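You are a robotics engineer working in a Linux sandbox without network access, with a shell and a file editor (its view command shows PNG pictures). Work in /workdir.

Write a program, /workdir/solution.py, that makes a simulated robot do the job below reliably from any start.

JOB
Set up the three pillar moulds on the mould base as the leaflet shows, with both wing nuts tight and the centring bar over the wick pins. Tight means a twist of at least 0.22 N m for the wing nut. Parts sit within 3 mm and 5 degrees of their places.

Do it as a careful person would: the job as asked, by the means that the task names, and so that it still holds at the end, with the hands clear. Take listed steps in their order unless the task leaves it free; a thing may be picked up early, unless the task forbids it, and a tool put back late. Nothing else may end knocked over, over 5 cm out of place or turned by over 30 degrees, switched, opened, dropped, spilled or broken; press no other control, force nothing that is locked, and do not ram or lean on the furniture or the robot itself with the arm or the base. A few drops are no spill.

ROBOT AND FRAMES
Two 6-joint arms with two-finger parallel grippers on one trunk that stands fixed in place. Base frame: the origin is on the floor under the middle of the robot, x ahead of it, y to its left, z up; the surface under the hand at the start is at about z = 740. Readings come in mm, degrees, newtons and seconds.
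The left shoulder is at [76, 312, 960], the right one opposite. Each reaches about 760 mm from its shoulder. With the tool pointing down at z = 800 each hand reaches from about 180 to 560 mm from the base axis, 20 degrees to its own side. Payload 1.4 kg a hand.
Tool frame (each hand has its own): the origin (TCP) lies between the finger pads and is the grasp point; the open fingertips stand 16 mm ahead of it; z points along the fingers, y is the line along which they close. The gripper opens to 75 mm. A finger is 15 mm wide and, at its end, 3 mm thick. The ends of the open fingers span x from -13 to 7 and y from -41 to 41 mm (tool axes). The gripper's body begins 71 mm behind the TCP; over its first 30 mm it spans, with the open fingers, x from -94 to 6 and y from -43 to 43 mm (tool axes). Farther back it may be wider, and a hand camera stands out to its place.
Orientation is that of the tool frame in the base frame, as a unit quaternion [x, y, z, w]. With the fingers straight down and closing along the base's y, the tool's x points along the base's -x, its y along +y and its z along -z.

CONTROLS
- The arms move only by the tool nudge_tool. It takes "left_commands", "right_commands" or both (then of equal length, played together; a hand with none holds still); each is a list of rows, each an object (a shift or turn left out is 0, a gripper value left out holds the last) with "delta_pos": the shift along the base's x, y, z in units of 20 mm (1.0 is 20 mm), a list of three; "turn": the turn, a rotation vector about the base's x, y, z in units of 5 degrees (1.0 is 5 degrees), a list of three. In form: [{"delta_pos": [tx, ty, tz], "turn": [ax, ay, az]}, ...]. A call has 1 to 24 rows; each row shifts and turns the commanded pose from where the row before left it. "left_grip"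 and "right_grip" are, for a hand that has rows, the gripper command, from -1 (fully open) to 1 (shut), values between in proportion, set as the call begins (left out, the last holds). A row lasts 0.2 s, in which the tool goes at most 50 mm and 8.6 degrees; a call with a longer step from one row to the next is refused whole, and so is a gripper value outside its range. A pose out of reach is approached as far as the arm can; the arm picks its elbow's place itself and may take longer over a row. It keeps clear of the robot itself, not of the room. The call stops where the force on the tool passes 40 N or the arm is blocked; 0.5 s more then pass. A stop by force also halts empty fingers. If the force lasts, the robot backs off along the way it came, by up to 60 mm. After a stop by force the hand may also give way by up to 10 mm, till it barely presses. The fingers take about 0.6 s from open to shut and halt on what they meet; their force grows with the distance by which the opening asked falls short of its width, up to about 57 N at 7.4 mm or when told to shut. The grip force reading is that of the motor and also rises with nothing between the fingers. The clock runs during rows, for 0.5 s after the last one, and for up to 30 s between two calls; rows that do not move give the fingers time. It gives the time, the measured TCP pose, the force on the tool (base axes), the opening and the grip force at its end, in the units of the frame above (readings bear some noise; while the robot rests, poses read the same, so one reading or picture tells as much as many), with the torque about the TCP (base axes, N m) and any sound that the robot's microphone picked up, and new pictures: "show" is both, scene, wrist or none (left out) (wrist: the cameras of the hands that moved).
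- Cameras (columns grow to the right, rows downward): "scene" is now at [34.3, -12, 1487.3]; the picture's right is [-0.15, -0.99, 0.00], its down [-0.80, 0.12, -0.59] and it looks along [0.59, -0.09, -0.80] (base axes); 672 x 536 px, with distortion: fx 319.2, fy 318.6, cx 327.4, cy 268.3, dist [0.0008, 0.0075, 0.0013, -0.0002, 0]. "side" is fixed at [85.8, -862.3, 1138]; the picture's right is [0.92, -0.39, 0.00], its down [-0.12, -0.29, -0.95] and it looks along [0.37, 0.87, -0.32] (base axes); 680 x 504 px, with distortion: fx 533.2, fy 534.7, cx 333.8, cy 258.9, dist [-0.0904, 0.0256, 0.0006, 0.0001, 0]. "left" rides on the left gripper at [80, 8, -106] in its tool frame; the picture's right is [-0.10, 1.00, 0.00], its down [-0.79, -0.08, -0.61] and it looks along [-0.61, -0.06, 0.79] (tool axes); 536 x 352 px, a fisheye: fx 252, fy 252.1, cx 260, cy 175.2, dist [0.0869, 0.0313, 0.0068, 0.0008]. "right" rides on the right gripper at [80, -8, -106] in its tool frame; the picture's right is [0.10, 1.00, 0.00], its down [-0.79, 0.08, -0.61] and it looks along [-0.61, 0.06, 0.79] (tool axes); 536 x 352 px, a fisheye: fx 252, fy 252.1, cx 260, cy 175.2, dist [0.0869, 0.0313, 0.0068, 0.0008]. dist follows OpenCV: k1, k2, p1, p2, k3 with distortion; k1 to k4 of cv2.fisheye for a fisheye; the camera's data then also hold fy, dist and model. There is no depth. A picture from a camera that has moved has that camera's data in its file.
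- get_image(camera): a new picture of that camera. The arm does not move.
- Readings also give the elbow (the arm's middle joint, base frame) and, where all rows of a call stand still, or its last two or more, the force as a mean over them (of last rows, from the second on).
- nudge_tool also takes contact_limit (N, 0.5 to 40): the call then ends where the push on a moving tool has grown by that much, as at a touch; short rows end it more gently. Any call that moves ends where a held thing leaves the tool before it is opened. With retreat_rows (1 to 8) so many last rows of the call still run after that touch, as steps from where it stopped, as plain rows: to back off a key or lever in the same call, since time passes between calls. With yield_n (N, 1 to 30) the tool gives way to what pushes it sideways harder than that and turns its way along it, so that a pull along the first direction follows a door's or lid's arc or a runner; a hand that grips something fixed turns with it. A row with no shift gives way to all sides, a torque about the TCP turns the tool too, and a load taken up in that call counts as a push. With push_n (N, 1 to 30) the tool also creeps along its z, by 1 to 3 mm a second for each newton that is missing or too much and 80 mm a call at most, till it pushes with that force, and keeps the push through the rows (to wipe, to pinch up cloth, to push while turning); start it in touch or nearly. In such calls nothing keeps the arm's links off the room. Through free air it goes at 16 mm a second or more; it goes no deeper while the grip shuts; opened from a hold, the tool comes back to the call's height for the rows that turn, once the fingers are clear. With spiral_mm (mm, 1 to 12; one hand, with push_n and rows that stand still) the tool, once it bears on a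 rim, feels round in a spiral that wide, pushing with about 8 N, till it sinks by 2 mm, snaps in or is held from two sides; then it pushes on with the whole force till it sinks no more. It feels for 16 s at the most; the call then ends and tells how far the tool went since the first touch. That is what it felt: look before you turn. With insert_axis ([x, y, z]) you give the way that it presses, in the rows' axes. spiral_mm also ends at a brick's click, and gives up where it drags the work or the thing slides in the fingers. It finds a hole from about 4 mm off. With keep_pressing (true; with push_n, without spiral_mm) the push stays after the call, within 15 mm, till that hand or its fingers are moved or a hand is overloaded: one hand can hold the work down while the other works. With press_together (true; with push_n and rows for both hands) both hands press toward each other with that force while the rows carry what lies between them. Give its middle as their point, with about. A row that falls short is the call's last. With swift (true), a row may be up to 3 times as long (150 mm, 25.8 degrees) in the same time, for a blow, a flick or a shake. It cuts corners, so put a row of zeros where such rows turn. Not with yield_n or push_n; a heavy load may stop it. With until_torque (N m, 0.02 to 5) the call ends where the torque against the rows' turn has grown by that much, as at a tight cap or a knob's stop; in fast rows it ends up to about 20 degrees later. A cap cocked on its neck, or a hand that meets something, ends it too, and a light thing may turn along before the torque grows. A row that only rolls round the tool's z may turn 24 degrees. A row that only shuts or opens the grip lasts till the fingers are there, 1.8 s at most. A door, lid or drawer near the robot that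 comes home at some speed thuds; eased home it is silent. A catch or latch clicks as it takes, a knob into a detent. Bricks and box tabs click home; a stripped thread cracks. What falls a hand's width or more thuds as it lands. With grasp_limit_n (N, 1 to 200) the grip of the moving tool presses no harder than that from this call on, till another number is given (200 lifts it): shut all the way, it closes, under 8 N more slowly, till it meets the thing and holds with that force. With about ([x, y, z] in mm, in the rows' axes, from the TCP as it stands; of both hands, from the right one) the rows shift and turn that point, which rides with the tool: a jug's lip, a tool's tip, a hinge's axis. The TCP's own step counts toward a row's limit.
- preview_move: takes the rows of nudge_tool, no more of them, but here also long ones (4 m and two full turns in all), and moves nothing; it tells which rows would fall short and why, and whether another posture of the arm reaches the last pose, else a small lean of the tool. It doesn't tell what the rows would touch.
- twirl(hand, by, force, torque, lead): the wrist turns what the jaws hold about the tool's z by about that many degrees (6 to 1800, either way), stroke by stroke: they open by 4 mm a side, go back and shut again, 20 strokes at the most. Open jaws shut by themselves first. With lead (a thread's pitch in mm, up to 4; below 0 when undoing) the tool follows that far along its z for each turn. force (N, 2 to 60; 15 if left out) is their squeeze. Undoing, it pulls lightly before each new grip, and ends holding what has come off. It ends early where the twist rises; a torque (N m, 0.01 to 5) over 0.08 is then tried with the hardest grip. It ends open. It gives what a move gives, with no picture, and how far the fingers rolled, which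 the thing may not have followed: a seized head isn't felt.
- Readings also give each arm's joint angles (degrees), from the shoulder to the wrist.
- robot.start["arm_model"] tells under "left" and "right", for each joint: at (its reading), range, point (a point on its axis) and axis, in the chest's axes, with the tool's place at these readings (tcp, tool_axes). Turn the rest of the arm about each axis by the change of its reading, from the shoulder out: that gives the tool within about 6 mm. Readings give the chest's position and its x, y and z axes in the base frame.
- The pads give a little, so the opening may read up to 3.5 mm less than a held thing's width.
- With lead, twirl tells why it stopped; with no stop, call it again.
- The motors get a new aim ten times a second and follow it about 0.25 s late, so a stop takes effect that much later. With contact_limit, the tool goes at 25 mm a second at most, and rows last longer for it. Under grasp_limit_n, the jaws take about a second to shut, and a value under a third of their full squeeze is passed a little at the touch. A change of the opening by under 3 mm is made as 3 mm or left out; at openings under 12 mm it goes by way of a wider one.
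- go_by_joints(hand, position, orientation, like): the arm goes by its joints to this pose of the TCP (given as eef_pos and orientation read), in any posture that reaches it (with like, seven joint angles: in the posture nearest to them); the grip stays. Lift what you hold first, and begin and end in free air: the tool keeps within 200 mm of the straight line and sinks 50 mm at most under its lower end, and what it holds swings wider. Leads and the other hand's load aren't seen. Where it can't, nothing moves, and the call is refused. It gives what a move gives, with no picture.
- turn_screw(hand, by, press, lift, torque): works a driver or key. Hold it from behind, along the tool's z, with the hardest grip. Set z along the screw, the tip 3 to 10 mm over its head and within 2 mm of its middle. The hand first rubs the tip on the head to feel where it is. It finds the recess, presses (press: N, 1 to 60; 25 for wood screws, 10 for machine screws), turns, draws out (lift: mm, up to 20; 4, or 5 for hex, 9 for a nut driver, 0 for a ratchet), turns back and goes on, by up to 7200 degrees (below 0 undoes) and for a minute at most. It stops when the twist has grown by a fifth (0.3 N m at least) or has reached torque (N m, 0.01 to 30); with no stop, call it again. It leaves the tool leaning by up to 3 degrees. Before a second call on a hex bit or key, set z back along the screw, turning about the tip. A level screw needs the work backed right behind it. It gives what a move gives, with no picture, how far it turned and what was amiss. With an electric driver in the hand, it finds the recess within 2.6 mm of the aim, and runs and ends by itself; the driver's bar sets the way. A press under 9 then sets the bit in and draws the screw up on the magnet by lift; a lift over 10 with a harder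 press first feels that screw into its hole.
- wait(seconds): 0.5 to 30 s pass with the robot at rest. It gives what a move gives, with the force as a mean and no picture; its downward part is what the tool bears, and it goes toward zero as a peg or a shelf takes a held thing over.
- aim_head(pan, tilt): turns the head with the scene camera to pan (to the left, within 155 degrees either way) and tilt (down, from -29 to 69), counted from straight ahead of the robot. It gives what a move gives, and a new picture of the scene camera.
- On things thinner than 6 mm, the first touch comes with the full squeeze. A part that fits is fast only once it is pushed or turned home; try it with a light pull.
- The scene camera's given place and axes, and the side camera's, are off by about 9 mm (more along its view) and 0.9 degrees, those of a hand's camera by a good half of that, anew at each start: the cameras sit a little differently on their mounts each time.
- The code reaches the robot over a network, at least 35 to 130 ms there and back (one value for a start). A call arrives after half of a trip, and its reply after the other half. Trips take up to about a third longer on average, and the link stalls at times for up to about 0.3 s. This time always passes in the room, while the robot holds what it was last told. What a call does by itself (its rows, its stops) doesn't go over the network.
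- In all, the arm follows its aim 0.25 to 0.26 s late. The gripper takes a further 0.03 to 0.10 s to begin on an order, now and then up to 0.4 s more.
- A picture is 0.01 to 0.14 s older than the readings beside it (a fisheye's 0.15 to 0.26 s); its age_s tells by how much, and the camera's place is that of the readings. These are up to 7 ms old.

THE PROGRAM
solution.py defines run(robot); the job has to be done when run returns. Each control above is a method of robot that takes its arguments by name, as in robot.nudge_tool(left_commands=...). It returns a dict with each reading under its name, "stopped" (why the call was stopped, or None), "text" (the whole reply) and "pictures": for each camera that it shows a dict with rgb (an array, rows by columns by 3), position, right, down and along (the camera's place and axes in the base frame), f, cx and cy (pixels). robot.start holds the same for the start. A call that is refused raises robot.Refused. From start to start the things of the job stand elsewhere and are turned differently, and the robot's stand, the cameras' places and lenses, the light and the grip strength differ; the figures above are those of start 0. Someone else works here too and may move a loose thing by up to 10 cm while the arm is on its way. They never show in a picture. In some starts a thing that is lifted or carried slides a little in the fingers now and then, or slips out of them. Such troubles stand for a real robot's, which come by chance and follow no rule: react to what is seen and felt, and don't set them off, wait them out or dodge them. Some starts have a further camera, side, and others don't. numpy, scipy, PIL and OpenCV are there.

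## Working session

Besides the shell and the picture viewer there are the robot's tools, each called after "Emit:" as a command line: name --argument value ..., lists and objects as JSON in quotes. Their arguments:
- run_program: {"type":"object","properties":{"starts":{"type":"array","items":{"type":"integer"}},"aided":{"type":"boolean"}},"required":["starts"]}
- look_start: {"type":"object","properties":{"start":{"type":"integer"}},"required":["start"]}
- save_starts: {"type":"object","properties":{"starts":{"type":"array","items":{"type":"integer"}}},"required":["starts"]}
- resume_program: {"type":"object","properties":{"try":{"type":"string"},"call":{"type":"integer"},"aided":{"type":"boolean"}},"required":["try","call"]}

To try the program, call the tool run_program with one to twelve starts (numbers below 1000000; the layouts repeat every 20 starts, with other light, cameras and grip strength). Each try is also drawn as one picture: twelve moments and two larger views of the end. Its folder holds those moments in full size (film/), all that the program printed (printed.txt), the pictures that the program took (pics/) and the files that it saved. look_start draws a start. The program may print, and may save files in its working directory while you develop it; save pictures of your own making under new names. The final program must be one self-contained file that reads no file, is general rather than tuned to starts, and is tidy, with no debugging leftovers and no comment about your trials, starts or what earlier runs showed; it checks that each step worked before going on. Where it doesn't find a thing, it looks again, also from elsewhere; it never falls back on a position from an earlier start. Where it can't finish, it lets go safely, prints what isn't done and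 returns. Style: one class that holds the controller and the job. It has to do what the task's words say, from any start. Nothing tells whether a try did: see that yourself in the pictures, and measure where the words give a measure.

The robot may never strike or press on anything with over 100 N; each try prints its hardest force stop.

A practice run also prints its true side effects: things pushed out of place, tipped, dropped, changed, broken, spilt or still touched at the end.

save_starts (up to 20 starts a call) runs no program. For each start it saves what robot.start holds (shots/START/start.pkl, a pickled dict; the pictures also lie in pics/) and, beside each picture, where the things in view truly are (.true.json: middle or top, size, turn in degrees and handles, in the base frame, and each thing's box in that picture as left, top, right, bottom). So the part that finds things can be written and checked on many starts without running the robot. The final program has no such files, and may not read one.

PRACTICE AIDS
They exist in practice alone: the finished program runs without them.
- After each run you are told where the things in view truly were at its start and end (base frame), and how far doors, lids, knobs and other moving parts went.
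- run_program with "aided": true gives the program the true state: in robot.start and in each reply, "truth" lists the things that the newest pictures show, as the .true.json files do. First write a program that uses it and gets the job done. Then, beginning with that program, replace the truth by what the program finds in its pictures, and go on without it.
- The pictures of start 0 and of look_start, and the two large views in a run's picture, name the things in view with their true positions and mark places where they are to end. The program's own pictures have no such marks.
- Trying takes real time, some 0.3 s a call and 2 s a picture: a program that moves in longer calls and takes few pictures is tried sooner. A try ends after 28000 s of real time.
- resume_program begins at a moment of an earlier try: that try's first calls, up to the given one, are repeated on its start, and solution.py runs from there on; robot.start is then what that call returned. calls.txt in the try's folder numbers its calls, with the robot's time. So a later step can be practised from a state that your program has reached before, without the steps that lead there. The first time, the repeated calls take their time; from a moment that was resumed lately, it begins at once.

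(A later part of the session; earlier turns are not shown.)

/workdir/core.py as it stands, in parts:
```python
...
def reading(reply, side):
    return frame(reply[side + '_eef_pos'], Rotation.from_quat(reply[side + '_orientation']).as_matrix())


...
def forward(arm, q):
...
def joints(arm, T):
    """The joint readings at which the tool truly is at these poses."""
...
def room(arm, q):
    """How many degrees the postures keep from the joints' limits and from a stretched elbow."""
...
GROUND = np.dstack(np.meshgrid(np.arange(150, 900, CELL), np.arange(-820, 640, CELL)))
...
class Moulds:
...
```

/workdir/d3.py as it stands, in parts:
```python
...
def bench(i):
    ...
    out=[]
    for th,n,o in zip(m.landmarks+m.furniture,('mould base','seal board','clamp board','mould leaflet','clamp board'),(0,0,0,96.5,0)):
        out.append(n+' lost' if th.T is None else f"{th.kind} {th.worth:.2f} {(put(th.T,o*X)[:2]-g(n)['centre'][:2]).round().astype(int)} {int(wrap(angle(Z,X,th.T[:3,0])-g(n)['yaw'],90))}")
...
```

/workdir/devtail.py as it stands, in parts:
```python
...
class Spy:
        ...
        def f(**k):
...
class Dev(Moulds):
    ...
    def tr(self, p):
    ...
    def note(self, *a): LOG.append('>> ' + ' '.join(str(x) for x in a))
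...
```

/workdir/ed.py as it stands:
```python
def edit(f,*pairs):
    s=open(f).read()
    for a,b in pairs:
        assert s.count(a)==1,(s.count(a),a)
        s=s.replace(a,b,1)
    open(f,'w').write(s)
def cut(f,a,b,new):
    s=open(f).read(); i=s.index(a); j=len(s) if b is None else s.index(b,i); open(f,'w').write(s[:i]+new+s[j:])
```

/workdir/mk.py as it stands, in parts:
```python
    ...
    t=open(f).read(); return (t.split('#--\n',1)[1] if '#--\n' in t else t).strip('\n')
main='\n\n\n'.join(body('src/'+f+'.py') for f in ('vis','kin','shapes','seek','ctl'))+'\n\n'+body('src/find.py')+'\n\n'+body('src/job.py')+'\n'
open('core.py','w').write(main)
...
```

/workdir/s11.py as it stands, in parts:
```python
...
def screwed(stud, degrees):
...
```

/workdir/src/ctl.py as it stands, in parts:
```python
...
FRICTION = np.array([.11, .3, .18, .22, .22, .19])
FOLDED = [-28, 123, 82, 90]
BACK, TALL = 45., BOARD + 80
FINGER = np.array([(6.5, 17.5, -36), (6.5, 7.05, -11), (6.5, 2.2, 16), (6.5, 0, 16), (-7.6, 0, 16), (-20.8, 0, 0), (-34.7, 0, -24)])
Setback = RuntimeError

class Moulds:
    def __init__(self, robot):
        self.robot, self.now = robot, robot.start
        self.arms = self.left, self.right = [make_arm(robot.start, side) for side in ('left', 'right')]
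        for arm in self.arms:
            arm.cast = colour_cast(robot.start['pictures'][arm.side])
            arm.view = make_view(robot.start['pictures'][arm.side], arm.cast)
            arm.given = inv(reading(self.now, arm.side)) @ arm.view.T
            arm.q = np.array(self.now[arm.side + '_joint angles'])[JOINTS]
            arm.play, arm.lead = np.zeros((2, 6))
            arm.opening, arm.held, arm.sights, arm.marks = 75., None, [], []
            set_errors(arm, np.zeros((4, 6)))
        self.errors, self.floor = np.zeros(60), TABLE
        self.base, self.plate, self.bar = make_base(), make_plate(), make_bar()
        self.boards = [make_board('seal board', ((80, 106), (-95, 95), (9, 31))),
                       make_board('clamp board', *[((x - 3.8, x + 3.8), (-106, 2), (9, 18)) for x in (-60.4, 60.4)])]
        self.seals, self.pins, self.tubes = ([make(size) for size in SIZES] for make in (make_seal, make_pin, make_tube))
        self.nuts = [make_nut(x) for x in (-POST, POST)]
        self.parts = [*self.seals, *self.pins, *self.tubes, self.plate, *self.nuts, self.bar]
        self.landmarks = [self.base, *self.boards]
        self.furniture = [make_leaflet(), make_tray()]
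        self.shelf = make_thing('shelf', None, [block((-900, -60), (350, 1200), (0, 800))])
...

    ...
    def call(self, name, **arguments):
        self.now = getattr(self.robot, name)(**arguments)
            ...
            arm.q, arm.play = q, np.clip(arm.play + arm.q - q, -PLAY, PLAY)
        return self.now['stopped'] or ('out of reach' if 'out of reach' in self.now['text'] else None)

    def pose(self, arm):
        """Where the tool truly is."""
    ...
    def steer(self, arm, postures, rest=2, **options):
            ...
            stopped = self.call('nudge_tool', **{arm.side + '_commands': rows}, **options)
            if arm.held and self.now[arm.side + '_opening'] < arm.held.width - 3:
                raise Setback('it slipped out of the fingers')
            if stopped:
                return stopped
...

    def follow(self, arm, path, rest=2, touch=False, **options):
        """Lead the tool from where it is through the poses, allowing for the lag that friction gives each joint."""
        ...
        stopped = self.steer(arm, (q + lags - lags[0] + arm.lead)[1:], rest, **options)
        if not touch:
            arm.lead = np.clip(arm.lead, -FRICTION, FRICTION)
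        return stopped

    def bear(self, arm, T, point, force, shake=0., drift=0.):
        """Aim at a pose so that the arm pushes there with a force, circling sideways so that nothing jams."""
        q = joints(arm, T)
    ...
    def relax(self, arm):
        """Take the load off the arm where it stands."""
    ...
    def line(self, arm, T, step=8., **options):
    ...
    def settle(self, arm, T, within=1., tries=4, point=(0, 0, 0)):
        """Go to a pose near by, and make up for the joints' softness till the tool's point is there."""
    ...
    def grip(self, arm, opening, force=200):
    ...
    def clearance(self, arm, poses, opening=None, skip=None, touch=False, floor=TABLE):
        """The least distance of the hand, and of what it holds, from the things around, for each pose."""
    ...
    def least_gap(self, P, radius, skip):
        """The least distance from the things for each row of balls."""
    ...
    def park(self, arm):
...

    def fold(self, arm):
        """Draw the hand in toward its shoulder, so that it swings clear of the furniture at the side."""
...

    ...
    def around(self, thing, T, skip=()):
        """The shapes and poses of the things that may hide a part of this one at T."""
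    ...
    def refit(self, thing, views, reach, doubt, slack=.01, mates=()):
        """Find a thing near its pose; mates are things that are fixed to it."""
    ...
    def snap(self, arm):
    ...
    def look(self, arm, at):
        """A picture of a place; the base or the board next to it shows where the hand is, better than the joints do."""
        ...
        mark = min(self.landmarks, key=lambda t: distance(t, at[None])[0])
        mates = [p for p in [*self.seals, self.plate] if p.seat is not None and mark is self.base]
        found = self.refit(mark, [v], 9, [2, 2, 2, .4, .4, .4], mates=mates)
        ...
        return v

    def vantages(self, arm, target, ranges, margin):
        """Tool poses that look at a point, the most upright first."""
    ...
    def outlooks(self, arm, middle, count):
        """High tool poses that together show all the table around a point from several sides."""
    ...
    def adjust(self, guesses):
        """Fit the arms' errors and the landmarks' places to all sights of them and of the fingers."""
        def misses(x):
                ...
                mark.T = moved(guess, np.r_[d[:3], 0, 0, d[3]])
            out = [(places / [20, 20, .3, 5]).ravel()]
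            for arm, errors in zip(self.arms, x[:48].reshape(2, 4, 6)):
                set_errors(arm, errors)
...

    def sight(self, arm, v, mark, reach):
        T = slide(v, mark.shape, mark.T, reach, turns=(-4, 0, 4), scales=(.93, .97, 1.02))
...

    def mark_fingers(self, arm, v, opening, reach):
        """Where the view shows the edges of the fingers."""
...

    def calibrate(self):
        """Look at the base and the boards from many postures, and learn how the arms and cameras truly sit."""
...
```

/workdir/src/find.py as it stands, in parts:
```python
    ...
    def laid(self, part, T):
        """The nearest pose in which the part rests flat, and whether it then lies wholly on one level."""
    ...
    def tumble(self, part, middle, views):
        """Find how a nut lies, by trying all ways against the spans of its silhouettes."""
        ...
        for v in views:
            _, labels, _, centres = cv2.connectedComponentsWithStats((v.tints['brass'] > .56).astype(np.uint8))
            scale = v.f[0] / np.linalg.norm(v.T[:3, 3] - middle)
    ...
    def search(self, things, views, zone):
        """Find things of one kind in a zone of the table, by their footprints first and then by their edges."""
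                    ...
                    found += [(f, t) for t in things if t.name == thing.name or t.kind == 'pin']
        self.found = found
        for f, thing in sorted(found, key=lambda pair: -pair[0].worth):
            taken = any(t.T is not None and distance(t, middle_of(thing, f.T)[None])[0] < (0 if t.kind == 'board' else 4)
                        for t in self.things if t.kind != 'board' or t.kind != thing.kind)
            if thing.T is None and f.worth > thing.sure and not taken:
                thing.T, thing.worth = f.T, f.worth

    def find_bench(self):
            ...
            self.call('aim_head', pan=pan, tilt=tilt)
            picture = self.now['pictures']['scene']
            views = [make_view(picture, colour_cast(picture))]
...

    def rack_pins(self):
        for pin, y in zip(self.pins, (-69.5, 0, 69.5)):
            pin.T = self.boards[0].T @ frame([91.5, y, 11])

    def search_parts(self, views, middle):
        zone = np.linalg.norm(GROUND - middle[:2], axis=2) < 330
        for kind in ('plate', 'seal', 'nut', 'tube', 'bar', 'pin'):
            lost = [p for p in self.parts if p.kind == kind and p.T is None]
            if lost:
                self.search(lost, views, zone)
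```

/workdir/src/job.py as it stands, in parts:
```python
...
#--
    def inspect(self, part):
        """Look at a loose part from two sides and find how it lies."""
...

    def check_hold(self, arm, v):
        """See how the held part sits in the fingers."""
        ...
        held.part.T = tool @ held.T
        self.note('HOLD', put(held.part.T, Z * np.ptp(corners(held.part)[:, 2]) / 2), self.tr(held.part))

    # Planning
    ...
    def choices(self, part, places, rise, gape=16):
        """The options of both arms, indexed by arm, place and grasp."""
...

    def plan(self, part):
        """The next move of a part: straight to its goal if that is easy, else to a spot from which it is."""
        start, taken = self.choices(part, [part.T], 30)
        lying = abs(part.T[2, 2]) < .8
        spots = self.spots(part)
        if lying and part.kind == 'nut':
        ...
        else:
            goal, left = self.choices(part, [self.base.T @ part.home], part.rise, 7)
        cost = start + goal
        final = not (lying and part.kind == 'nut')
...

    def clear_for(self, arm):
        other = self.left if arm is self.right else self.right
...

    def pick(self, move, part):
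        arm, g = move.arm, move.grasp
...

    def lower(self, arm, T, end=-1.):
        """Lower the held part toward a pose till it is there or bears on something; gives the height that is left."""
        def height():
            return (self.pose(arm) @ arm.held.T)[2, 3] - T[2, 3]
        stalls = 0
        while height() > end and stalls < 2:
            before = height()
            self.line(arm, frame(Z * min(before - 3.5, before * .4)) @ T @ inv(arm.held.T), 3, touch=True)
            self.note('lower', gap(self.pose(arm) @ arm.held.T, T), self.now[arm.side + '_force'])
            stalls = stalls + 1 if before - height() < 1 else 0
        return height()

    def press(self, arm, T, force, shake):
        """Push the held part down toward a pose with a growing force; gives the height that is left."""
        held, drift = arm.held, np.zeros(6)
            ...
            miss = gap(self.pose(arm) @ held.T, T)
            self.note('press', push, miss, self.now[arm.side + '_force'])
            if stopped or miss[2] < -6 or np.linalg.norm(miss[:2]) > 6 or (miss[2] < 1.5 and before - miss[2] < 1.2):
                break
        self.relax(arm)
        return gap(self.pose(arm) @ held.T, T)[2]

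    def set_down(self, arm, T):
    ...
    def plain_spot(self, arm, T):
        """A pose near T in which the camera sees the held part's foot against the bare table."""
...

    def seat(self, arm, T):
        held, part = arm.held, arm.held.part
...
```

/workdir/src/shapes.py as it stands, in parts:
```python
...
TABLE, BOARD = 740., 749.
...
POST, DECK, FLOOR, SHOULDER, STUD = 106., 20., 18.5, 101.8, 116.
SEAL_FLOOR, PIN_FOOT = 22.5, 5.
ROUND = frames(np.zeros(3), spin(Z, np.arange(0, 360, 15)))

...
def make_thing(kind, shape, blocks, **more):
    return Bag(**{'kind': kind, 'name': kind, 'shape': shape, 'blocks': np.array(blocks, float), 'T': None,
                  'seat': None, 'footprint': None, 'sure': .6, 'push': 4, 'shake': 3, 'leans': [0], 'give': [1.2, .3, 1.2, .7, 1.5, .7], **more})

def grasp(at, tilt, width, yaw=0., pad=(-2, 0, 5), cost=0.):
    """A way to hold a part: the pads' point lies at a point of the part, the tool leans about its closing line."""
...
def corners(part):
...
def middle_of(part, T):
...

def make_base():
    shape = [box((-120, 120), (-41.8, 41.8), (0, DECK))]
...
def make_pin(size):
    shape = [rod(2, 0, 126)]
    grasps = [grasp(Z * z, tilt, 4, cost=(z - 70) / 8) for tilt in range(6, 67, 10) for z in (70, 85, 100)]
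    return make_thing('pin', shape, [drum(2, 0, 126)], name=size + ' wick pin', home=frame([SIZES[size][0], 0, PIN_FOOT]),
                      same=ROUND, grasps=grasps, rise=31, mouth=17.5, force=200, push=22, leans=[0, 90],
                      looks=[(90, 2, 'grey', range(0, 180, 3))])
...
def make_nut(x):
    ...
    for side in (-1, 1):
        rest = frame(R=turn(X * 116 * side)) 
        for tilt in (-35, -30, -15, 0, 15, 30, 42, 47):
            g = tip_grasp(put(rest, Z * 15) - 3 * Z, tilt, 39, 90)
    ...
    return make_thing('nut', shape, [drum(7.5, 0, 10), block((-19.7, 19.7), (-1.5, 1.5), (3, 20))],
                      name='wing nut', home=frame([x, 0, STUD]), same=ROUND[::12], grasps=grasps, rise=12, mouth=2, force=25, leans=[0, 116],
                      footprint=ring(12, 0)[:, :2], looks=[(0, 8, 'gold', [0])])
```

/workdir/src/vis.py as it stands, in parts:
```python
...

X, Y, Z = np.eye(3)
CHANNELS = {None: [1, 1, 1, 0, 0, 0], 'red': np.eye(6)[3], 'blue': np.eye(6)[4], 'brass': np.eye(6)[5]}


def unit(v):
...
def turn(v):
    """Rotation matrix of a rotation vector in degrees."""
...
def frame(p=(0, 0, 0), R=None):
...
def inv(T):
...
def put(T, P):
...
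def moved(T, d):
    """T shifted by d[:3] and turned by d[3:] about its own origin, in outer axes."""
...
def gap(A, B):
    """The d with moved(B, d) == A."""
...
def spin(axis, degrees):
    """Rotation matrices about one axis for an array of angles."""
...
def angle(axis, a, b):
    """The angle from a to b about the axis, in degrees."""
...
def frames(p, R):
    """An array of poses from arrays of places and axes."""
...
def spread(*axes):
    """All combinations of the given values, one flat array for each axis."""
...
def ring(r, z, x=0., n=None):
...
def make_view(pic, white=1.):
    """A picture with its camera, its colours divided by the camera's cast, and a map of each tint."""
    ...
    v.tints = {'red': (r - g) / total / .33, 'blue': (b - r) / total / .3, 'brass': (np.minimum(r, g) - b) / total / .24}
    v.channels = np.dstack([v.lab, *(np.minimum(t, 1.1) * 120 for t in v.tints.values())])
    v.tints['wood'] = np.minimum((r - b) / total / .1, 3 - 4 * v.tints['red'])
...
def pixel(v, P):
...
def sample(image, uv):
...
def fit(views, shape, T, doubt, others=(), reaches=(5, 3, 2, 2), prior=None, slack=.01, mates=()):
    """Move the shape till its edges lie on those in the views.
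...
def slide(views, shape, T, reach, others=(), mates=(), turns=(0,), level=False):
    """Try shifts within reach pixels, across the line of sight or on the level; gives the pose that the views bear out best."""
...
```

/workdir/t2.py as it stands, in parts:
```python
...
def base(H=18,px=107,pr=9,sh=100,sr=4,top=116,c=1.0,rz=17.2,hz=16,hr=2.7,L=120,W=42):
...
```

```bash
cd /workdir; cp -r src src_old3; python - <<'EOF'
from ed import *
edit('src/vis.py',("""    v.channels = np.dstack([v.lab,""","""    glare = np.clip((rgb[..., 1].astype(np.float32) - 218) / 55, 0, 1)
    _, patches = cv2.connectedComponents((v.tints['brass'] + glare > BRASSY).astype(np.uint8))
    share = np.bincount(patches.ravel(), (v.tints['brass'] > BRASSY).ravel()) / np.maximum(np.bincount(patches.ravel()), 1)
    v.tints['brass'] += glare * (share > .1)[patches]
    v.channels = np.dstack([v.lab,"""),
 ("X, Y, Z = np.eye(3)\n","X, Y, Z = np.eye(3)\nBRASSY = .56\n"))
edit('src/find.py',("v.tints['brass'] > .56","v.tints['brass'] > BRASSY"))
edit('src/shapes.py',
 ("SEAL_FLOOR, PIN_FOOT = 22.5, 5.\n","SEAL_FLOOR, PIN_FOOT, PITCH = 22.5, 5., 1.25\n"),
 ("""def make_base():""",'''def screwed(axis, degrees):
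    """The motions of a nut that is screwed down by these angles on an upright stud through a point."""
    degrees = np.asarray(degrees, float)
    R = spin(Z, -degrees)
    return frames(axis - R @ axis - np.multiply.outer(degrees / 360 * PITCH, Z), R)


def make_base():'''),
 ("'seat': None, 'footprint': None,","'seated': False, 'phantoms': [], 'footprint': None,"),
 ("""    grasps = [grasp(Z * z, tilt, 4, cost=(z - 70) / 8) for tilt in range(6, 67, 10) for z in (70, 85, 100)]
""","""    grasps = [grasp(Z * z, tilt, 4, cost=(z - 70) / 8) for tilt in range(6, 67, 10) for z in (70, 85, 100)]
    grasps += [grasp(Z * 120, tilt, 4, pad=(-2, 0, 10), cost=20) for tilt in range(0, 61, 15)]
"""),
 ("footprint=ring(12, 0)[:, :2], looks","footprint=ring(12, 0)[:, :2], sure=.35, looks"),
 ("rest = frame(R=turn(X * 116 * side)) \n","rest = frame(R=turn(X * 116 * side))\n"))
edit('src/ctl.py',
 ("self.errors, self.floor = np.zeros(60), TABLE","self.errors, self.floor, self.changed = np.zeros(60), TABLE, True"),
 ("""            if arm.held and self.now[arm.side + '_opening'] < arm.held.width - 3:
                raise Setback('it slipped out of the fingers')
""","""            if arm.held and self.now[arm.side + '_opening'] < max(arm.held.width - 3, 1):
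                arm.held.part.T, arm.held = None, None
                raise Setback('it slipped out of the fingers')
"""),
 ("""        return self.now['stopped'] or ('out of reach' if 'out of reach' in self.now['text'] else None)
""","""        return self.now['stopped']
"""),
 ("""        if not touch:
            arm.lead = np.clip(arm.lead, -FRICTION, FRICTION)
        return stopped
""","""        if not touch:
            arm.lead = np.clip(arm.lead, -FRICTION, FRICTION)
            if stopped and not options:
                raise Setback(stopped)
        return stopped
"""),
 ("if p.seat is not None and mark","if p.seated and mark"),
 ("""            out = [(places / [20, 20, .3, 5]).ravel()]
""","""            shared = places.mean(0) * [1, 1, 0, 0]
            out = [shared / 20, ((places - shared) / [10, 10, .3, 4]).ravel()]
"""))
cut('src/ctl.py',"    def sight(self","    def mark_fingers",'''    def sight(self, arm, v, mark):
        """Note where the view shows a landmark, and which way round the base fits it better."""
        T = slide([v], mark.shape, mark.T, 60 if len(arm.sights) < 2 else 36, turns=(-4, 0, 4))
        flips = ROUND[::12] if mark is self.base else ROUND[:1]
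        fits = [fit([v], mark.shape, T @ flip, [20] * 3 + [5] * 3, reaches=(6, 5, 3, 2, 2)) for flip in flips]
        found, flip = max(zip(fits, flips), key=lambda pair: pair[0].score)
        if found.score > .5 and found.seen > 500:
            doubt = 4 * np.linalg.inv(found.info) + np.diag([.4, .4, .4, .12, .12, .15]) ** 2
            arm.sights.append(Bag(q=arm.q, play=arm.play, rest=inv(forward(arm, arm.q)) @ reading(self.now, arm.side), mark=mark,
                                  T=inv(v.T) @ found.T @ flip, weight=np.linalg.cholesky(np.linalg.inv(doubt)).T,
                                  reversed=fits[-1].score - fits[0].score))

''')
cut('src/ctl.py',"    def calibrate(self",None,'''    def round_trip(self, arm):
        """Tool poses that look at the base in postures as unlike each other as can be."""
        far = np.linalg.norm(self.base.T[:2, 3] - arm.points[0, :2]) > 600
        poses = self.vantages(arm, self.base.T[:3, 3] + 40 * Z, (130, 170, 220) if far else (100, 130, 170), 40)
        q = joints(arm, poses) * [2, .5, .5, 1, 1.5, .6]
        chosen = [0]
        while len(chosen) < min(10, len(q)):
            chosen.append(np.linalg.norm(q[:, None] - q[chosen], axis=2).min(1).argmax())
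        return poses[[0] + sorted(chosen[1:], key=lambda i: q[i, 5])]

    def calibrate(self):
        """Look at the boards and the base from many postures, and learn how the arms and cameras truly sit."""
        self.floor, guesses = TALL, [mark.T for mark in self.landmarks]
        rigid = [(thing, thing.T) for thing in (*self.furniture, *self.pins) if thing.T is not None]
        for arm, board in zip(self.arms, self.boards):
            views = []
            for mark in board, self.base:
                for T in self.outlooks(arm, board.T[:3, 3], 5) if mark is board else self.round_trip(arm):
                    self.travel(arm, T, 35)
                    views.append(self.snap(arm))
                    self.sight(arm, views[-1], mark)
                    self.adjust(guesses)
                    for thing, first in rigid:
                        thing.T = frame(self.errors[48:].reshape(3, 4)[:, :3].mean(0)) @ first
            fingers = make_view({**self.robot.start['pictures'][arm.side],
                                 'rgb': np.percentile([v.rgb for v in views], 75, axis=0).astype(np.uint8)})
            for reach in (10, 6, 4, 2, 2):
                arm.marks = [self.mark_fingers(arm, fingers, 75, reach)]
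                self.adjust(guesses)
            self.park(arm)
            if len(arm.sights) < 7:
                raise Setback(f'the {arm.side} camera does not make out the base and its board')
        if sum(s.reversed for arm in self.arms for s in arm.sights) > 0:
            self.base.T = self.base.T @ ROUND[12]
''')
edit('src/find.py',
 ("""        self.found = found
""",""),
 ("""            if thing.T is None and f.worth > thing.sure and not taken:
                thing.T, thing.worth = f.T, f.worth
""","""            phantom = any(np.linalg.norm(f.T[:3, 3] - p) < 12 for p in thing.phantoms)
            if thing.T is None and f.worth > thing.sure and not taken and not phantom:
                thing.T = f.T
"""))
cut('src/find.py',"    def rack_pins(self",None,'''    def rack_pins(self):
        for pin, y in zip(self.pins, (-69.5, 0, 69.5)):
            if not pin.seated:
                pin.T = self.boards[0].T @ frame([91.5, y, 11])

    def miss_moved(self, views, skip=None):
        """Forget the loose parts that the views should show and do not."""
        for part in self.parts:
            if part.T is not None and not part.seated and part is not skip:
                found = fit(views, part.shape, part.T, [4, 4, 3, 8, 8, 8], self.around(part, part.T), (6, 4, 3, 2, 2), slack=1)
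                if found.seen > 200 and found.score < .25:
                    part.T, self.changed = None, True

    def survey(self, afresh):
        """Look over the table from above and find the loose parts; afresh, from new sides and trusting nothing."""
        self.floor, views = TALL, []
        middles = [mark.T[:3, 3] + afresh * self.chance.uniform(-70, 70, 3) * [1, 1, 0] for mark in self.boards + [self.base] * afresh]
        for part in self.parts:
            if afresh and not part.seated:
                part.T = None
        self.rack_pins()
        for middle in middles:
            arm = self.nearest(middle)
            for T in self.outlooks(arm, middle, 5):
                self.travel(arm, T, 35)
                views.append(self.look(arm, middle))
        self.miss_moved(views)
        zone = np.min([np.linalg.norm(GROUND - middle[:2], axis=2) for middle in middles], 0) < 350
        for kind in ('plate', 'seal', 'nut', 'tube', 'bar', 'pin'):
            lost = [p for p in self.parts if p.kind == kind and p.T is None]
            if lost:
                self.search(lost, views, zone)
        self.floor, self.changed = TABLE, False

    def locate(self, part):
        """Make sure that the part's place is known, and that of the others after a change."""
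        for again in range(4):
            if part.T is None or self.changed:
                self.survey(again > 0)
            if part.T is None:
                part.phantoms = []
        if part.T is None:
            raise LookupError(f'the {part.name} is nowhere to be seen')

    def two_views(self, middle, skip=None):
        """Close views of a point from two sides."""
        arm = self.nearest(middle)
        poses = self.vantages(arm, middle, (80, 110, 140), 20)
        if not len(poses):
            raise Setback('it lies out of reach')
        eyes = (poses @ arm.mount)[:, :3, 3]
        sights = unit(eyes - middle)
        cost = np.interp(self.least_gap(np.linspace(eyes, middle + 0 * eyes, 30, axis=1)[:, :-3], 0, skip), [0, 20], [2, 0])
        cost += np.arange(len(poses)) / len(poses) + np.linalg.norm(eyes - middle, axis=1) / 200 + self.chance.uniform(0, .2, len(poses))
        views = []
        for i in cost.argmin(), (cost + 5 * np.maximum(sights @ sights[cost.argmin()], .6)).argmin():
            self.travel(arm, poses[i])
            views.append(self.look(arm, middle))
        return views

    def inspect(self, part):
        """Look at a loose part from two sides and find how it lies."""
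        first, middle = part.T, middle_of(part, part.T)
        views = self.two_views(middle, part)
        fits = [self.tumble(part, middle, views)] if part.kind == 'nut' else []
        for part.T in self.laid(part, first)[0], first:
            fits.append(self.refit(part, views, 12, [6, 6, 3, 8, 8, 8], .5))
        found = max(fits, key=lambda f: f.score)
        T, even = self.laid(part, found.T)
        flat = fit(views, part.shape, T, [4, 4, .5, .4, .4, 6], self.around(part, T), (5, 4, 3, 2, 2), slack=.7)
        part.T = flat.T if flat.score > found.score - (.15 if even else .02) else found.T
        self.miss_moved(views, part)
        if max(flat.score, found.score) < .35:
            part.T, part.phantoms = None, [*part.phantoms, first[:3, 3]]
        if part.T is None or self.changed:
            raise Setback('things are not where they were')
''')
edit('src/ctl.py',("        self.errors, self.floor,","        self.chance = np.random.default_rng(0)\n        self.errors, self.floor,"),
 ("""    def fold(self""",'''    def make_way(self, arm):
        """Get the other arm out of this one's way."""
        other = self.left if arm is self.right else self.right
        if abs(other.q[1:5] - FOLDED).max() > 10:
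            self.park(other)
        return arm

    def nearest(self, point):
        return self.make_way(min(self.arms, key=lambda arm: np.linalg.norm(arm.points[0] - point)))

    def fold(self'''))
cut('src/job.py',"    def inspect(self","    def check_hold","")
cut('src/job.py',"    def clear_for(self","    def pick(self","")
edit('src/job.py',("""        self.note('HOLD', put(held.part.T, Z * np.ptp(corners(held.part)[:, 2]) / 2), self.tr(held.part))
""",""),
("""            self.note('lower', gap(self.pose(arm) @ arm.held.T, T), self.now[arm.side + '_force'])
""",""),
("""            self.note('press', push, miss, self.now[arm.side + '_force'])
""",""),
("""    def plan(self, part):""",'''    def sweeps(self, arm, nut, T):
        """How far each grasp can turn a nut at T in one stroke, for starts ten degrees apart."""
        way = screwed(T[:3, 3], np.arange(0, 360, 10))[:, None] @ T @ np.array([g.T for g in nut.grasps])
        q = joints(arm, way)
        fine = (room(arm, q) > 2) & [not g.touch for g in nut.grasps]
        if fine.any():
            fine[fine] = self.clearance(arm, way[fine], 50, nut) > .5
        fine &= np.roll(fine, -1, 0) & (abs(np.roll(q[..., 5], -1, 0) - q[..., 5]) < 60)
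        return np.array([np.cumprod(np.roll(fine, -k, 0), 0).sum(0) for k in range(36)]) * 10

    def goals(self, part):
        """The options for bringing a part home; a nut must leave the wrist room to turn it."""
        home = self.base.T @ part.home
        if part.kind != 'nut':
            return self.choices(part, [home], part.rise, 7)
        sweeps = np.array([self.sweeps(arm, part, home) for arm in self.arms])
        places = home @ frames(np.zeros(3), spin(Z, -np.arange(0, 360, 10)))
        return np.where(sweeps > 70, 6 - sweeps / 40, np.inf), np.broadcast_to(places[:, None], sweeps.shape + (4, 4))

    def plan(self, part):'''),
("        lying = abs(part.T[2, 2]) < .8\n","        lying = part.T[2, 2] < .8 if part.kind == 'nut' else abs(part.T[2, 2]) < .8\n"),
("            goal, left = self.choices(part, [self.base.T @ part.home], part.rise, 7)\n","            goal, left = self.goals(part)\n"))
cut('src/job.py',"    def pick(self","    def lower(self",'''    def take(self, arm, part, g, force):
        """Move in on a part from behind the grasp and shut the fingers on it."""
        before = arm.opening
        for back in (22, 8, 0):
            self.line(arm, part.T @ g.T @ frame(-back * Z))
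        self.settle(arm, part.T @ g.T, .8, 2, g.pad)
        if g.touch:
            self.line(arm, frame(-2 * Z) @ part.T @ g.T, touch=True)
        width = self.grip(arm, 0, force)
        if not max(g.width - 5, 1) < width < g.width + 3:
            self.grip(arm, before)
            self.line(arm, self.pose(arm) @ frame(-BACK * Z), 10)
            raise Setback('the fingers did not close on it')
        first = moved(frame(), gap(inv(self.pose(arm)) @ part.T @ g.T, frame()) * [1, 0, 1, 0, 1, 0]) @ inv(g.T)
        arm.held = Bag(part=part, T=first, first=first, pad=g.pad, width=width, origin=part.T)

    def pick(self, move, part):
        arm, g = self.make_way(move.arm), move.grasp
        part.T = move.start
        self.grip(arm, min(75, g.width + 16))
        self.travel(arm, part.T @ g.T @ frame(-BACK * Z))
        found = self.refit(part, [self.look(arm, part.T[:3, 3])], 14, [4, 4, .7, .5, .5, 2])
        if found.score < .35:
            raise Setback('it is not where it was')
        part.T = found.T
        self.take(arm, part, g, part.force)
        self.line(arm, frame(30 * Z) @ self.pose(arm), 6)

    def release(self, arm, back=BACK):
        held, arm.held = arm.held, None
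        held.part.T = self.pose(arm) @ held.T
        self.grip(arm, np.clip(held.width + (7 if held.part.kind == 'plate' else 11), 14, 75))
        self.line(arm, self.pose(arm) @ frame(-back * Z), 10)

''')
cut('src/job.py',"    def seat(self",None,'''    def hover(self, arm, T, height):
        """Bring the held part exactly over a pose."""
        self.settle(arm, frame(height * Z) @ T @ inv(arm.held.T), .6, 4, arm.held.T[:3, 3])

    def height(self, arm, T):
        """How far the held part is over a pose."""
        return (self.pose(arm) @ arm.held.T - T)[2, 3]

    def anchor(self, arm, thing, v, reach, doubt):
        """Let a thing whose place is known show where the hand is; gives the fit."""
        found = self.refit(thing, [v], reach, doubt)
        if found.score > .45:
            arm.foot = frame(thing.T[:3, 3] - found.T[:3, 3]) @ arm.foot
            v.T = self.pose(arm) @ arm.mount
        return found

    def take_aim(self, arm, T):
        """See where the held part and its place are from the hand."""
        part = arm.held.part
        v = self.look(arm, T[:3, 3])
        if part.kind in ('pin', 'tube'):
            seal = min(self.seals, key=lambda s: np.linalg.norm(s.T[:3, 3] - T[:3, 3]))
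            self.anchor(arm, seal, v, 4, [1.5, 1.5, .2, .2, .2, .2])
        if part.kind != 'pin':
            self.check_hold(arm, v)

    def thread(self, arm, T):
        """Turn the held nut onto its stud, and try it with a light pull."""
        held = arm.held
        self.lower(arm, T, -4)
        down = frame(self.height(arm, T) * Z) @ T @ inv(held.T)
        self.bear(arm, down, held.T[:3, 3], -3 * Z)
        way = screwed(T[:3, 3], np.arange(5, 61, 5)) @ down
        self.follow(arm, way, touch=True)
        before = self.height(arm, T)
        self.bear(arm, way[-1], held.T[:3, 3], 5 * Z)
        caught = self.height(arm, T) < min(before + 3.5, 3.5)
        self.relax(arm)
        return caught

    def push_home(self, arm, T):
        """Lower the held part into its place and press it home."""
        part = arm.held.part
        self.lower(arm, T)
        self.press(arm, T, part.push, part.shake)
        self.look(arm, T[:3, 3])
        return self.height(arm, T) < part.mouth / 3 + 2.5

    def seat(self, arm, T):
        """Bring the held part home, feeling about for its place if it does not go in at once."""
        held, part = arm.held, arm.held.part
        above = frame((part.rise + 8) * Z) @ T
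        if part.kind == 'pin':
            self.travel(arm, self.plain_spot(arm, above @ inv(held.T)), 15)
            self.check_hold(arm, self.snap(arm))
        self.travel(arm, above @ inv(held.T), 15)
        self.hover(arm, T, part.rise + 4)
        self.take_aim(arm, T)
        for aside in np.r_[np.zeros((2, 3)), ring(1.5, 0, n=5), ring(2.8, 0, n=5)]:
            self.hover(arm, T, part.mouth + 4)
            self.take_aim(arm, T)
            self.hover(arm, frame(aside) @ T, part.mouth + 2.5)
            if (self.thread if part.kind == 'nut' else self.push_home)(arm, frame(aside) @ T):
                break
        else:
            self.hover(arm, T, part.rise + 8)
            raise Setback('it does not go into its place')
        self.release(arm)
        part.T = frame(T[:3, 3], part.T[:3, :3]) if part.kind == 'nut' else T
        found = self.refit(part, [self.look(arm, T[:3, 3])], 6, [2, 2, 1, 2, 2, 2])
        miss = abs(gap(found.T, part.T))
        part.seated = found.score > .3 and miss[:3].max() < 5 and miss[3:5].max() < 6
        if not part.seated:
            part.T = found.T
            raise Setback('it does not sit in its place')

    def install(self, part):
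        """Take a part one move nearer to its place."""
        self.locate(part)
        self.inspect(part)
        move = self.plan(part)
        if move.final and part is self.bar and self.align_pins():
            return
        self.pick(move, part)
        (self.seat if move.final else self.set_down)(move.arm, move.end)

    def stroke(self, arm, nut):
        """Turn a nut on as far as the wrist goes; gives whether it is tight."""
        sweeps = self.sweeps(arm, nut, nut.T)[::18]
        j, k = np.unravel_index((np.minimum(sweeps, 200) - [10 * g.cost for g in nut.grasps]).argmax(), sweeps.shape)
        g, nut.T = nut.grasps[k], nut.T @ nut.same[j]
        self.travel(arm, nut.T @ g.T @ frame(-25 * Z), 8)
        found = self.anchor(arm, nut, self.look(arm, nut.T[:3, 3]), 6, [2, 2, .5, .3, .3, 8])
        if found.score > .45:
            nut.T = frame(nut.T[:3, 3], spin(Z, angle(Z, X, found.T[:3, 0])))
        self.take(arm, nut, g, 200)

        def turned(degrees):
            return screwed((self.pose(arm) @ arm.held.T)[:3, 3], degrees) @ self.pose(arm)

        def twist():
            return self.now[arm.side + '_ft_torque'][2]
        start, tight = self.pose(arm), False
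        if self.follow(arm, turned(np.arange(5, min(sweeps[j, k], 221), 5)), until_torque=.25):
            for _ in range(5):
                self.follow(arm, turned([2, 4]), touch=True)
                tight = twist() > TIGHT
                if tight:
                    break
            self.relax(arm)
        after = screwed(nut.T[:3, 3], (10 - angle(Z, start[:3, 1], self.pose(arm)[:3, 1])) % 360 - 10) @ nut.T
        self.release(arm, 25)
        nut.T = after
        return tight

    def tighten(self, nut):
        arm = self.make_way(max(self.arms, key=lambda a: self.sweeps(a, nut, nut.T).max()))
        self.grip(arm, 50)
        for _ in range(40):
            if self.stroke(arm, nut):
                nut.tight = True
                return
        raise Setback('it does not get tight')

    def tip_offsets(self):
        """How far the pins' tips stand from where they would if the pins were upright."""
        views = self.two_views(put(self.base.T, Z * 125))
        dx, dy = spread(*[np.arange(-10, 10.1, .5)] * 2)
        offsets, out = np.c_[dx, dy, 0 * dx], []
        for pin in self.pins:
            P = put(self.base.T, pin.home[:3, 3]) + (offsets + 126 * Z)[:, None] * np.c_[[.86, .89, .92, .95, .975, .99, 1.03]]
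            votes = 0
            for v in views:
                grey = cv2.GaussianBlur(v.rgb.min(2) / (v.rgb.max(2) + 15.), (0, 0), .8)
                side = unit(np.cross(Z, P - v.T[:3, 3])) * 3.2
                middle, left, right = (sample(grey, pixel(v, P + s * side)) for s in (0, -1, 1))
                votes = votes + (middle - np.maximum(left, right)) @ [1, 1, 1, 1, 1, 1, -1.5]
            out.append(offsets[votes.argmax()])
        return out

    def align_pins(self):
        """Stand the pins upright, so that their tips meet the bar's holes."""
        for _ in range(4):
            offsets = self.tip_offsets()
            for pin, offset in zip(self.pins, offsets):
                pin.T = frame(put(self.base.T, pin.home[:3, 3]), turn(np.degrees(np.cross(Z, offset) / 126)))
            leaning = [(pin, offset) for pin, offset in zip(self.pins, offsets) if np.linalg.norm(offset) > 1.6]
            if not leaning:
                break
            for pin, offset in leaning:
                cost, poses = self.choices(pin, [pin.T], 10)
                i, j, k = np.unravel_index(cost.argmin(), cost.shape)
                arm, g, pin.T = self.make_way(self.arms[i]), pin.grasps[k], poses[i, j, k]
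                self.grip(arm, 20)
                self.travel(arm, pin.T @ g.T @ frame(-25 * Z), 10)
                self.look(arm, pin.T[:3, 3])
                self.take(arm, pin, g, 10)
                self.settle(arm, frame(-offset) @ pin.T @ g.T, .5, 4, g.pad)
                self.release(arm, 25)

    def persist(self, part, step, done):
        """Repeat a step till it has worked, putting back what is in hand after each setback."""
        for _ in range(12):
            try:
                for arm in self.arms:
                    if arm.held:
                        self.set_down(arm, arm.held.origin)
                if done():
                    return
                step(part)
            except Setback as trouble:
                print(f'{part.name}: {trouble}')
        if not done():
            raise LookupError(f'the {part.name} could not be set up')

    def work(self):
        for part in self.parts:
            self.persist(part, self.install, lambda: part.seated)
            if part is self.nuts[-1]:
                for nut in self.nuts:
                    self.persist(nut, self.tighten, lambda: nut.tight)
''')
edit('src/shapes.py',("rise=12, mouth=2, force=25,","rise=12, mouth=1, force=25, tight=False,"))
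edit('src/ctl.py',("Setback = RuntimeError","TIGHT = .45\nSetback = RuntimeError"))
edit('src/job.py',("""        def height():
            return (self.pose(arm) @ arm.held.T)[2, 3] - T[2, 3]
        stalls = 0
        while height() > end and stalls < 2:
            before = height()
""","""        stalls = 0
        while self.height(arm, T) > end and stalls < 2:
            before = self.height(arm, T)
"""),("""            stalls = stalls + 1 if before - height() < 1 else 0
        return height()
""","""            stalls = stalls + 1 if before - self.height(arm, T) < 1 else 0
"""),
("till it is there or bears on something; gives the height that is left.","till it is there or bears on something."),
("with a growing force; gives the height that is left.","with a growing force."),
("""        self.relax(arm)
        return gap(self.pose(arm) @ held.T, T)[2]
""","""        self.relax(arm)
"""),
("""        if move.final and part is self.bar and self.align_pins():
            return
""",""),
("""        self.locate(part)
        self.inspect(part)
""","""        self.locate(part)
        if part is self.bar:
            self.align_pins()
        self.inspect(part)
"""))
EOF
python mk.py s12.py; cat > d8.py <<'EOF'
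# replay of find_bench + calibrate on the stored views
from d3 import *
for i in map(int,sys.argv[1:]):
    D,m,_=bench(i); t0=time.time(); g=lambda n:[t for t in D['truth'] if t['name']==n][0]
    Q={s:(lambda L:L[-5:]+L[:-5])([x for x in D['snaps'] if x['side']==s]) for s in('left','right')}
    def travel(arm,T,margin=0):
        s=m.cur=Q[arm.side].pop(0); arm.q,arm.play=s['q'],s['play']; m.now={**m.now,arm.side+'_eef_pos':s['read'][:3,3],arm.side+'_orientation':Rotation.from_matrix(s['read'][:3,:3]).as_quat(),arm.side+'_opening':75}
    m.travel=travel; m.park=lambda a:None; m.outlooks=lambda *a:range(5); m.round_trip=lambda a:range(len(Q[a.side]))
    m.robot.get_image=lambda camera:{'pictures':{camera:{**D['start']['pictures'][camera],'rgb':m.cur['rgb']}}}
    m.calibrate()
    print(i,round(time.time()-t0),[''.join(s.mark.name[0] for s in a.sights) for a in m.arms],'rev %.2f'%sum(s.reversed for a in m.arms for s in a.sights),
      *[gap(t.T,s[0])[[0,1,5]] for t,s in zip(m.landmarks,D['state']['things'])],'leaf',None if m.furniture[0].T is None else (put(m.furniture[0].T,96.5*X)[:2]-g('mould leaflet')['centre'][:2]).round(),'tray',None if m.furniture[1].T is None else (m.furniture[1].T-m.boards[1].T)[:2,3].round(),flush=True)
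EOF
export OMP_NUM_THREADS=1; (python d8.py 0 1 2 3 4 5 6 7 8 9 > o1.txt 2>&1 & python d8.py 10 11 12 13 14 15 16 17 18 19 > o2.txt 2>&1; wait); cat o1.txt o2.txt
```

```text
0 41 ['sssssbbbbbbbbbb', 'cccccbbbbbbbbbb'] rev 2.47 [-0.2  0.6  0.1] [-0.6  0.6  0.1] [0.2 0.7 0.1] leaf [5. 4.] tray [ 236. -225.]
1 41 ['sssssbbbbbbbbbb', 'cccccbbbbbbbbbb'] rev -2.39 [-1.2 -0.2 -0.1] [-0.9 -0.3 -0.1] [-1.4 -0.2 -0.1] leaf [-3. -1.] tray [ 222. -209.]
2 41 ['sssbbbbbbbbbb', 'cccccbbbbbbbbbb'] rev -2.37 [-1.5 -0.4 -0. ] [-0.7 -0.5 -0.1] [-1.  -0.1 -0. ] leaf [-5. -2.] tray [ 225. -216.]
3 40 ['sssssbbbbbbbbbb', 'cccccbbbbbbbbbb'] rev -1.85 [3.2 2.4 0.1] [2.6 2.5 0.1] [3.8 2.5 0.1] leaf [22.  7.] tray [ 221. -211.]
4 39 ['sssssbbbbbbbbbb', 'cccccbbbbbbbbbb'] rev -2.30 [ 0.3  1.3 -0. ] [ 0.5  1.3 -0. ] [ 0.7  0.6 -0.1] leaf [9. 3.] tray [ 235. -227.]
5 39 ['sssssbbbbbbbbbb', 'cccccbbbbbbbbbb'] rev -2.36 [-0.9  1.2 -0. ] [-0.7  1.2 -0. ] [-1.   1.2 -0. ] leaf [2. 2.] tray [ 219. -210.]
6 28 ['sssssbbbbbbbbbb', 'cccccbbbbbbbbbb'] rev -2.22 [-0.2  3.3  0. ] [-0.9  3.3  0.1] [ 2.5  0.3 -0.4] leaf [7. 0.] tray [ 248. -225.]
7 42 ['sssssbbbbbbbbbb', 'cccccbbbbbbbbbb'] rev 2.13 [ 1.7  0.3 -0. ] [1.3 0.2 0. ] [ 1.8  0.1 -0.1] leaf [ 9. -2.] tray [ 233. -223.]
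8 38 ['sssssbbbbbbbbbb', 'cccccbbbbbbbbbb'] rev -2.42 [-0.1 -0.8 -0. ] [ 0.1 -0.8 -0. ] [-0.2 -0.8 -0. ] leaf [28. -7.] tray [ 237. -233.]
9 35 ['sssssbbbbbbbbbb', 'cccccbbbbbbbbbb'] rev 1.99 [ 0.6 -0.5  0. ] [ 0.4 -0.5  0. ] [ 0.7 -0.5  0. ] leaf [ 7. -6.] tray [ 241. -225.]
10 38 ['sssssbbbbbbbbb', 'ccccbbbbbbbbbb'] rev 1.80 [-0.6  1.2  0.2] [-1.6  1.4  0.2] [0.1 1.4 0.4] leaf [33. 22.] tray [ 255. -232.]
11 39 ['sssssbbbbbbbbbb', 'cccccbbbbbbbbbb'] rev -2.46 [-0.4 -0.1  0. ] [-0.6  0.   0. ] [-1.2 -0.4  0.1] leaf [ 4. -4.] tray [ 221. -222.]
12 41 ['sssssbbbbbbbbbb', 'cccccbbbbbbbbbb'] rev -1.99 [-3.7 -0.6 -0.1] [-2.8 -0.3 -0.1] [-4.  -0.5 -0.1] leaf [-5.  3.] tray [ 221. -200.]
13 41 ['sssssbbbbbbbbbb', 'cccccbbbbbbbbbb'] rev -2.31 [-0.  -1.  -0.1] [ 0.6 -1.1 -0.1] [-0.5 -1.  -0.1] leaf [-2. -7.] tray [ 219. -209.]
14 40 ['sssssbbbbbbbbbb', 'cccccbbbbbbbbbb'] rev 2.45 [0.3 0.2 0. ] [0.2 0.2 0. ] [0.5 0.4 0.1] leaf [7. 0.] tray [ 229. -211.]
15 41 ['sssssbbbbbbbbbb', 'cccccbbbbbbbbbb'] rev 2.37 [-2.6 -0.2 -0.1] [-2.2 -0.2 -0.1] [-3.  -0.1 -0.1] leaf [-8. -6.] tray [ 214. -197.]
16 40 ['sssssbbbbbbbbbb', 'cccccbbbbbbbbbb'] rev -2.15 [-0.3  1.1  0.1] [-0.6  1.   0.1] [0.3 1.3 0.1] leaf [2. 4.] tray [ 229. -207.]
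17 37 ['sssssbbbbbbbbbb', 'cccccbbbbbbbbbb'] rev -2.27 [-1.7  0.   0.1] [-2.2 -0.   0.1] [-1.1  0.   0.2] leaf [-5.  4.] tray [ 231. -213.]
18 38 ['sssssbbbbbbbbbb', 'cbbbbbbbb'] rev -2.32 [ 0.9 -1.   0.2] [ 0.3 -1.   0.2] [ 3.5 -1.2  0.4] leaf [ 3. -3.] tray [ 213. -202.]
19 36 ['sssssbbbbbbbbbb', 'cccccbbbbbbbbbb'] rev -2.22 [ 0.3 -0.  -0.1] [ 0.5 -0.4 -0.1] [-0.1  0.  -0.1] leaf [ 3. -3.] tray [ 226. -225.]
```

```bash
cd /workdir; cat > d9.py <<'EOF'
import core
_f=core.fit
def fit(views,shape,T,doubt,*a,**k):
    f=_f(views,shape,T,doubt,*a,**k)
    if doubt[0]==20 and doubt[3]==5: print(round(f.score,2),round(f.seen),core.gap(f.T,T),core.gap(f.T,LAST[0]))
    return f
core.fit=fit
LAST=[None]
_s=core.Moulds.sight
def sight(self,arm,v,mark):
    LAST[0]=mark.T; print(arm.side,mark.name,end=' '); _s(self,arm,v,mark)
core.Moulds.sight=sight
exec(open('d8.py').read())
EOF
OMP_NUM_THREADS=1 python d9.py 18 | grep -A1 right | head -16;OMP_NUM_THREADS=1 python d9.py 2 | head -6
```

```text
right clamp board 0.5 1052 [-0.6 -2.2 -0.3  3.4  0.4 -0.3] [ -7.5 -16.9   0.6   3.4   0.4  -0.3]
right clamp board 0.51 978 [ 0.5  1.1 -6.4  1.2 -4.5  0.1] [  4.3 -14.3  -8.8   1.2  -4.5   0.1]
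right clamp board 0.49 1179 [-1.3 -1.5  5.3  5.4 -2.   1.2] [-1.7 -8.5  5.8  5.4 -2.   1.2]
right clamp board 0.41 1237 [-0.2  1.6  6.1  4.4  0.2  1. ] [-14.4  -8.6   1.4   4.4   0.2   1. ]
right clamp board 0.47 1036 [-0.7  1.6  6.   2.4 -0.1 -0.1] [-8.5  2.1  4.   2.4 -0.1 -0.1]
right base 0.26 954 [-2.1  0.2  4.6  1.   3.8  1.3] [-16.2 -11.9  -0.1   1.    3.8   1.3]
0.26 948 [ 0.6 -0.4  6.7  0.5  2.3  1.3] [ -13.5  -12.5    2.1   -3.6    0.8 -178.6]
right base 0.36 1202 [-2.   1.3 -1.3  0.3  1.6  1.1] [-10.8   6.8   4.2   0.3   1.6   1.1]
0.34 1207 [-1.9  1.3 -1.2  0.3  1.6  1.1] [ -10.8    6.7    4.3   -2.5    0.5 -178.9]
right base 0.79 1031 [-1.5 -5.2 20.6 -2.8  1.9  1.5] [-2.3 -6.8 20.1 -2.8  1.9  1.5]
0.55 1053 [-2.7 -0.7 10.8  4.9  3.3  1.6] [  -3.5   -2.3   10.3   -5.2    7.6 -178.2]
right base 0.81 1348 [-6.3 -8.6 10.3 -0.3  3.6  1.1] [ -6.3 -12.2   4.5  -0.3   3.6   1.1]
0.69 1340 [-6.1 -8.   9.8 -0.1  3.6  1.2] [  -6.1  -11.6    4.    -5.6   -0.2 -178.7]
right base 0.73 1109 [-6.4  0.1 14.3 -2.2  2.4  0.8] [ -8.8 -13.1  14.6  -2.2   2.4   0.8]
0.58 1071 [-6.3 -0.  14.3 -2.8  2.9  0.8] [  -8.8  -13.2   14.6   -4.5   -4.4 -179.1]
right base 0.86 1179 [-5.5 -3.9  7.5 -1.2  3.3  2.7] [-22.6  -5.4  -6.2  -1.2   3.3   2.7]
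left seal board 0.6 1012 [-0.2  0.7 -3.4 -3.8 -1.5  1.4] [-26.3  -5.9  -8.7  -4.8  -0.9   5.2]
left seal board 0.48 1042 [ 3.2 -2.7 -1.9  0.8 -3.2  3.2] [11.7  1.2 -1.4 -0.6 -0.9  6.2]
left seal board 0.45 1004 [ 1.   1.4 -0.5 -4.6 -3.2  1.9] [ 9.1  6.8  1.3 -6.4 -1.9  5.2]
left seal board 0.62 1010 [-2.2  0.5  6.5 -0.3 -0.1  0.5] [-3.2  5.4  5.5 -0.3 -0.1  0.5]
left seal board 0.6 1059 [ 0.2 -1.   0.3 -1.4 -1.1 -0.3] [ 1.3  0.6  1.  -1.4 -1.1 -0.3]
left base 0.74 1285 [-0.3  1.9  4.2 -0.  -0.   0.1] [-11.5  -2.5   1.5  -0.   -0.    0.1]
```

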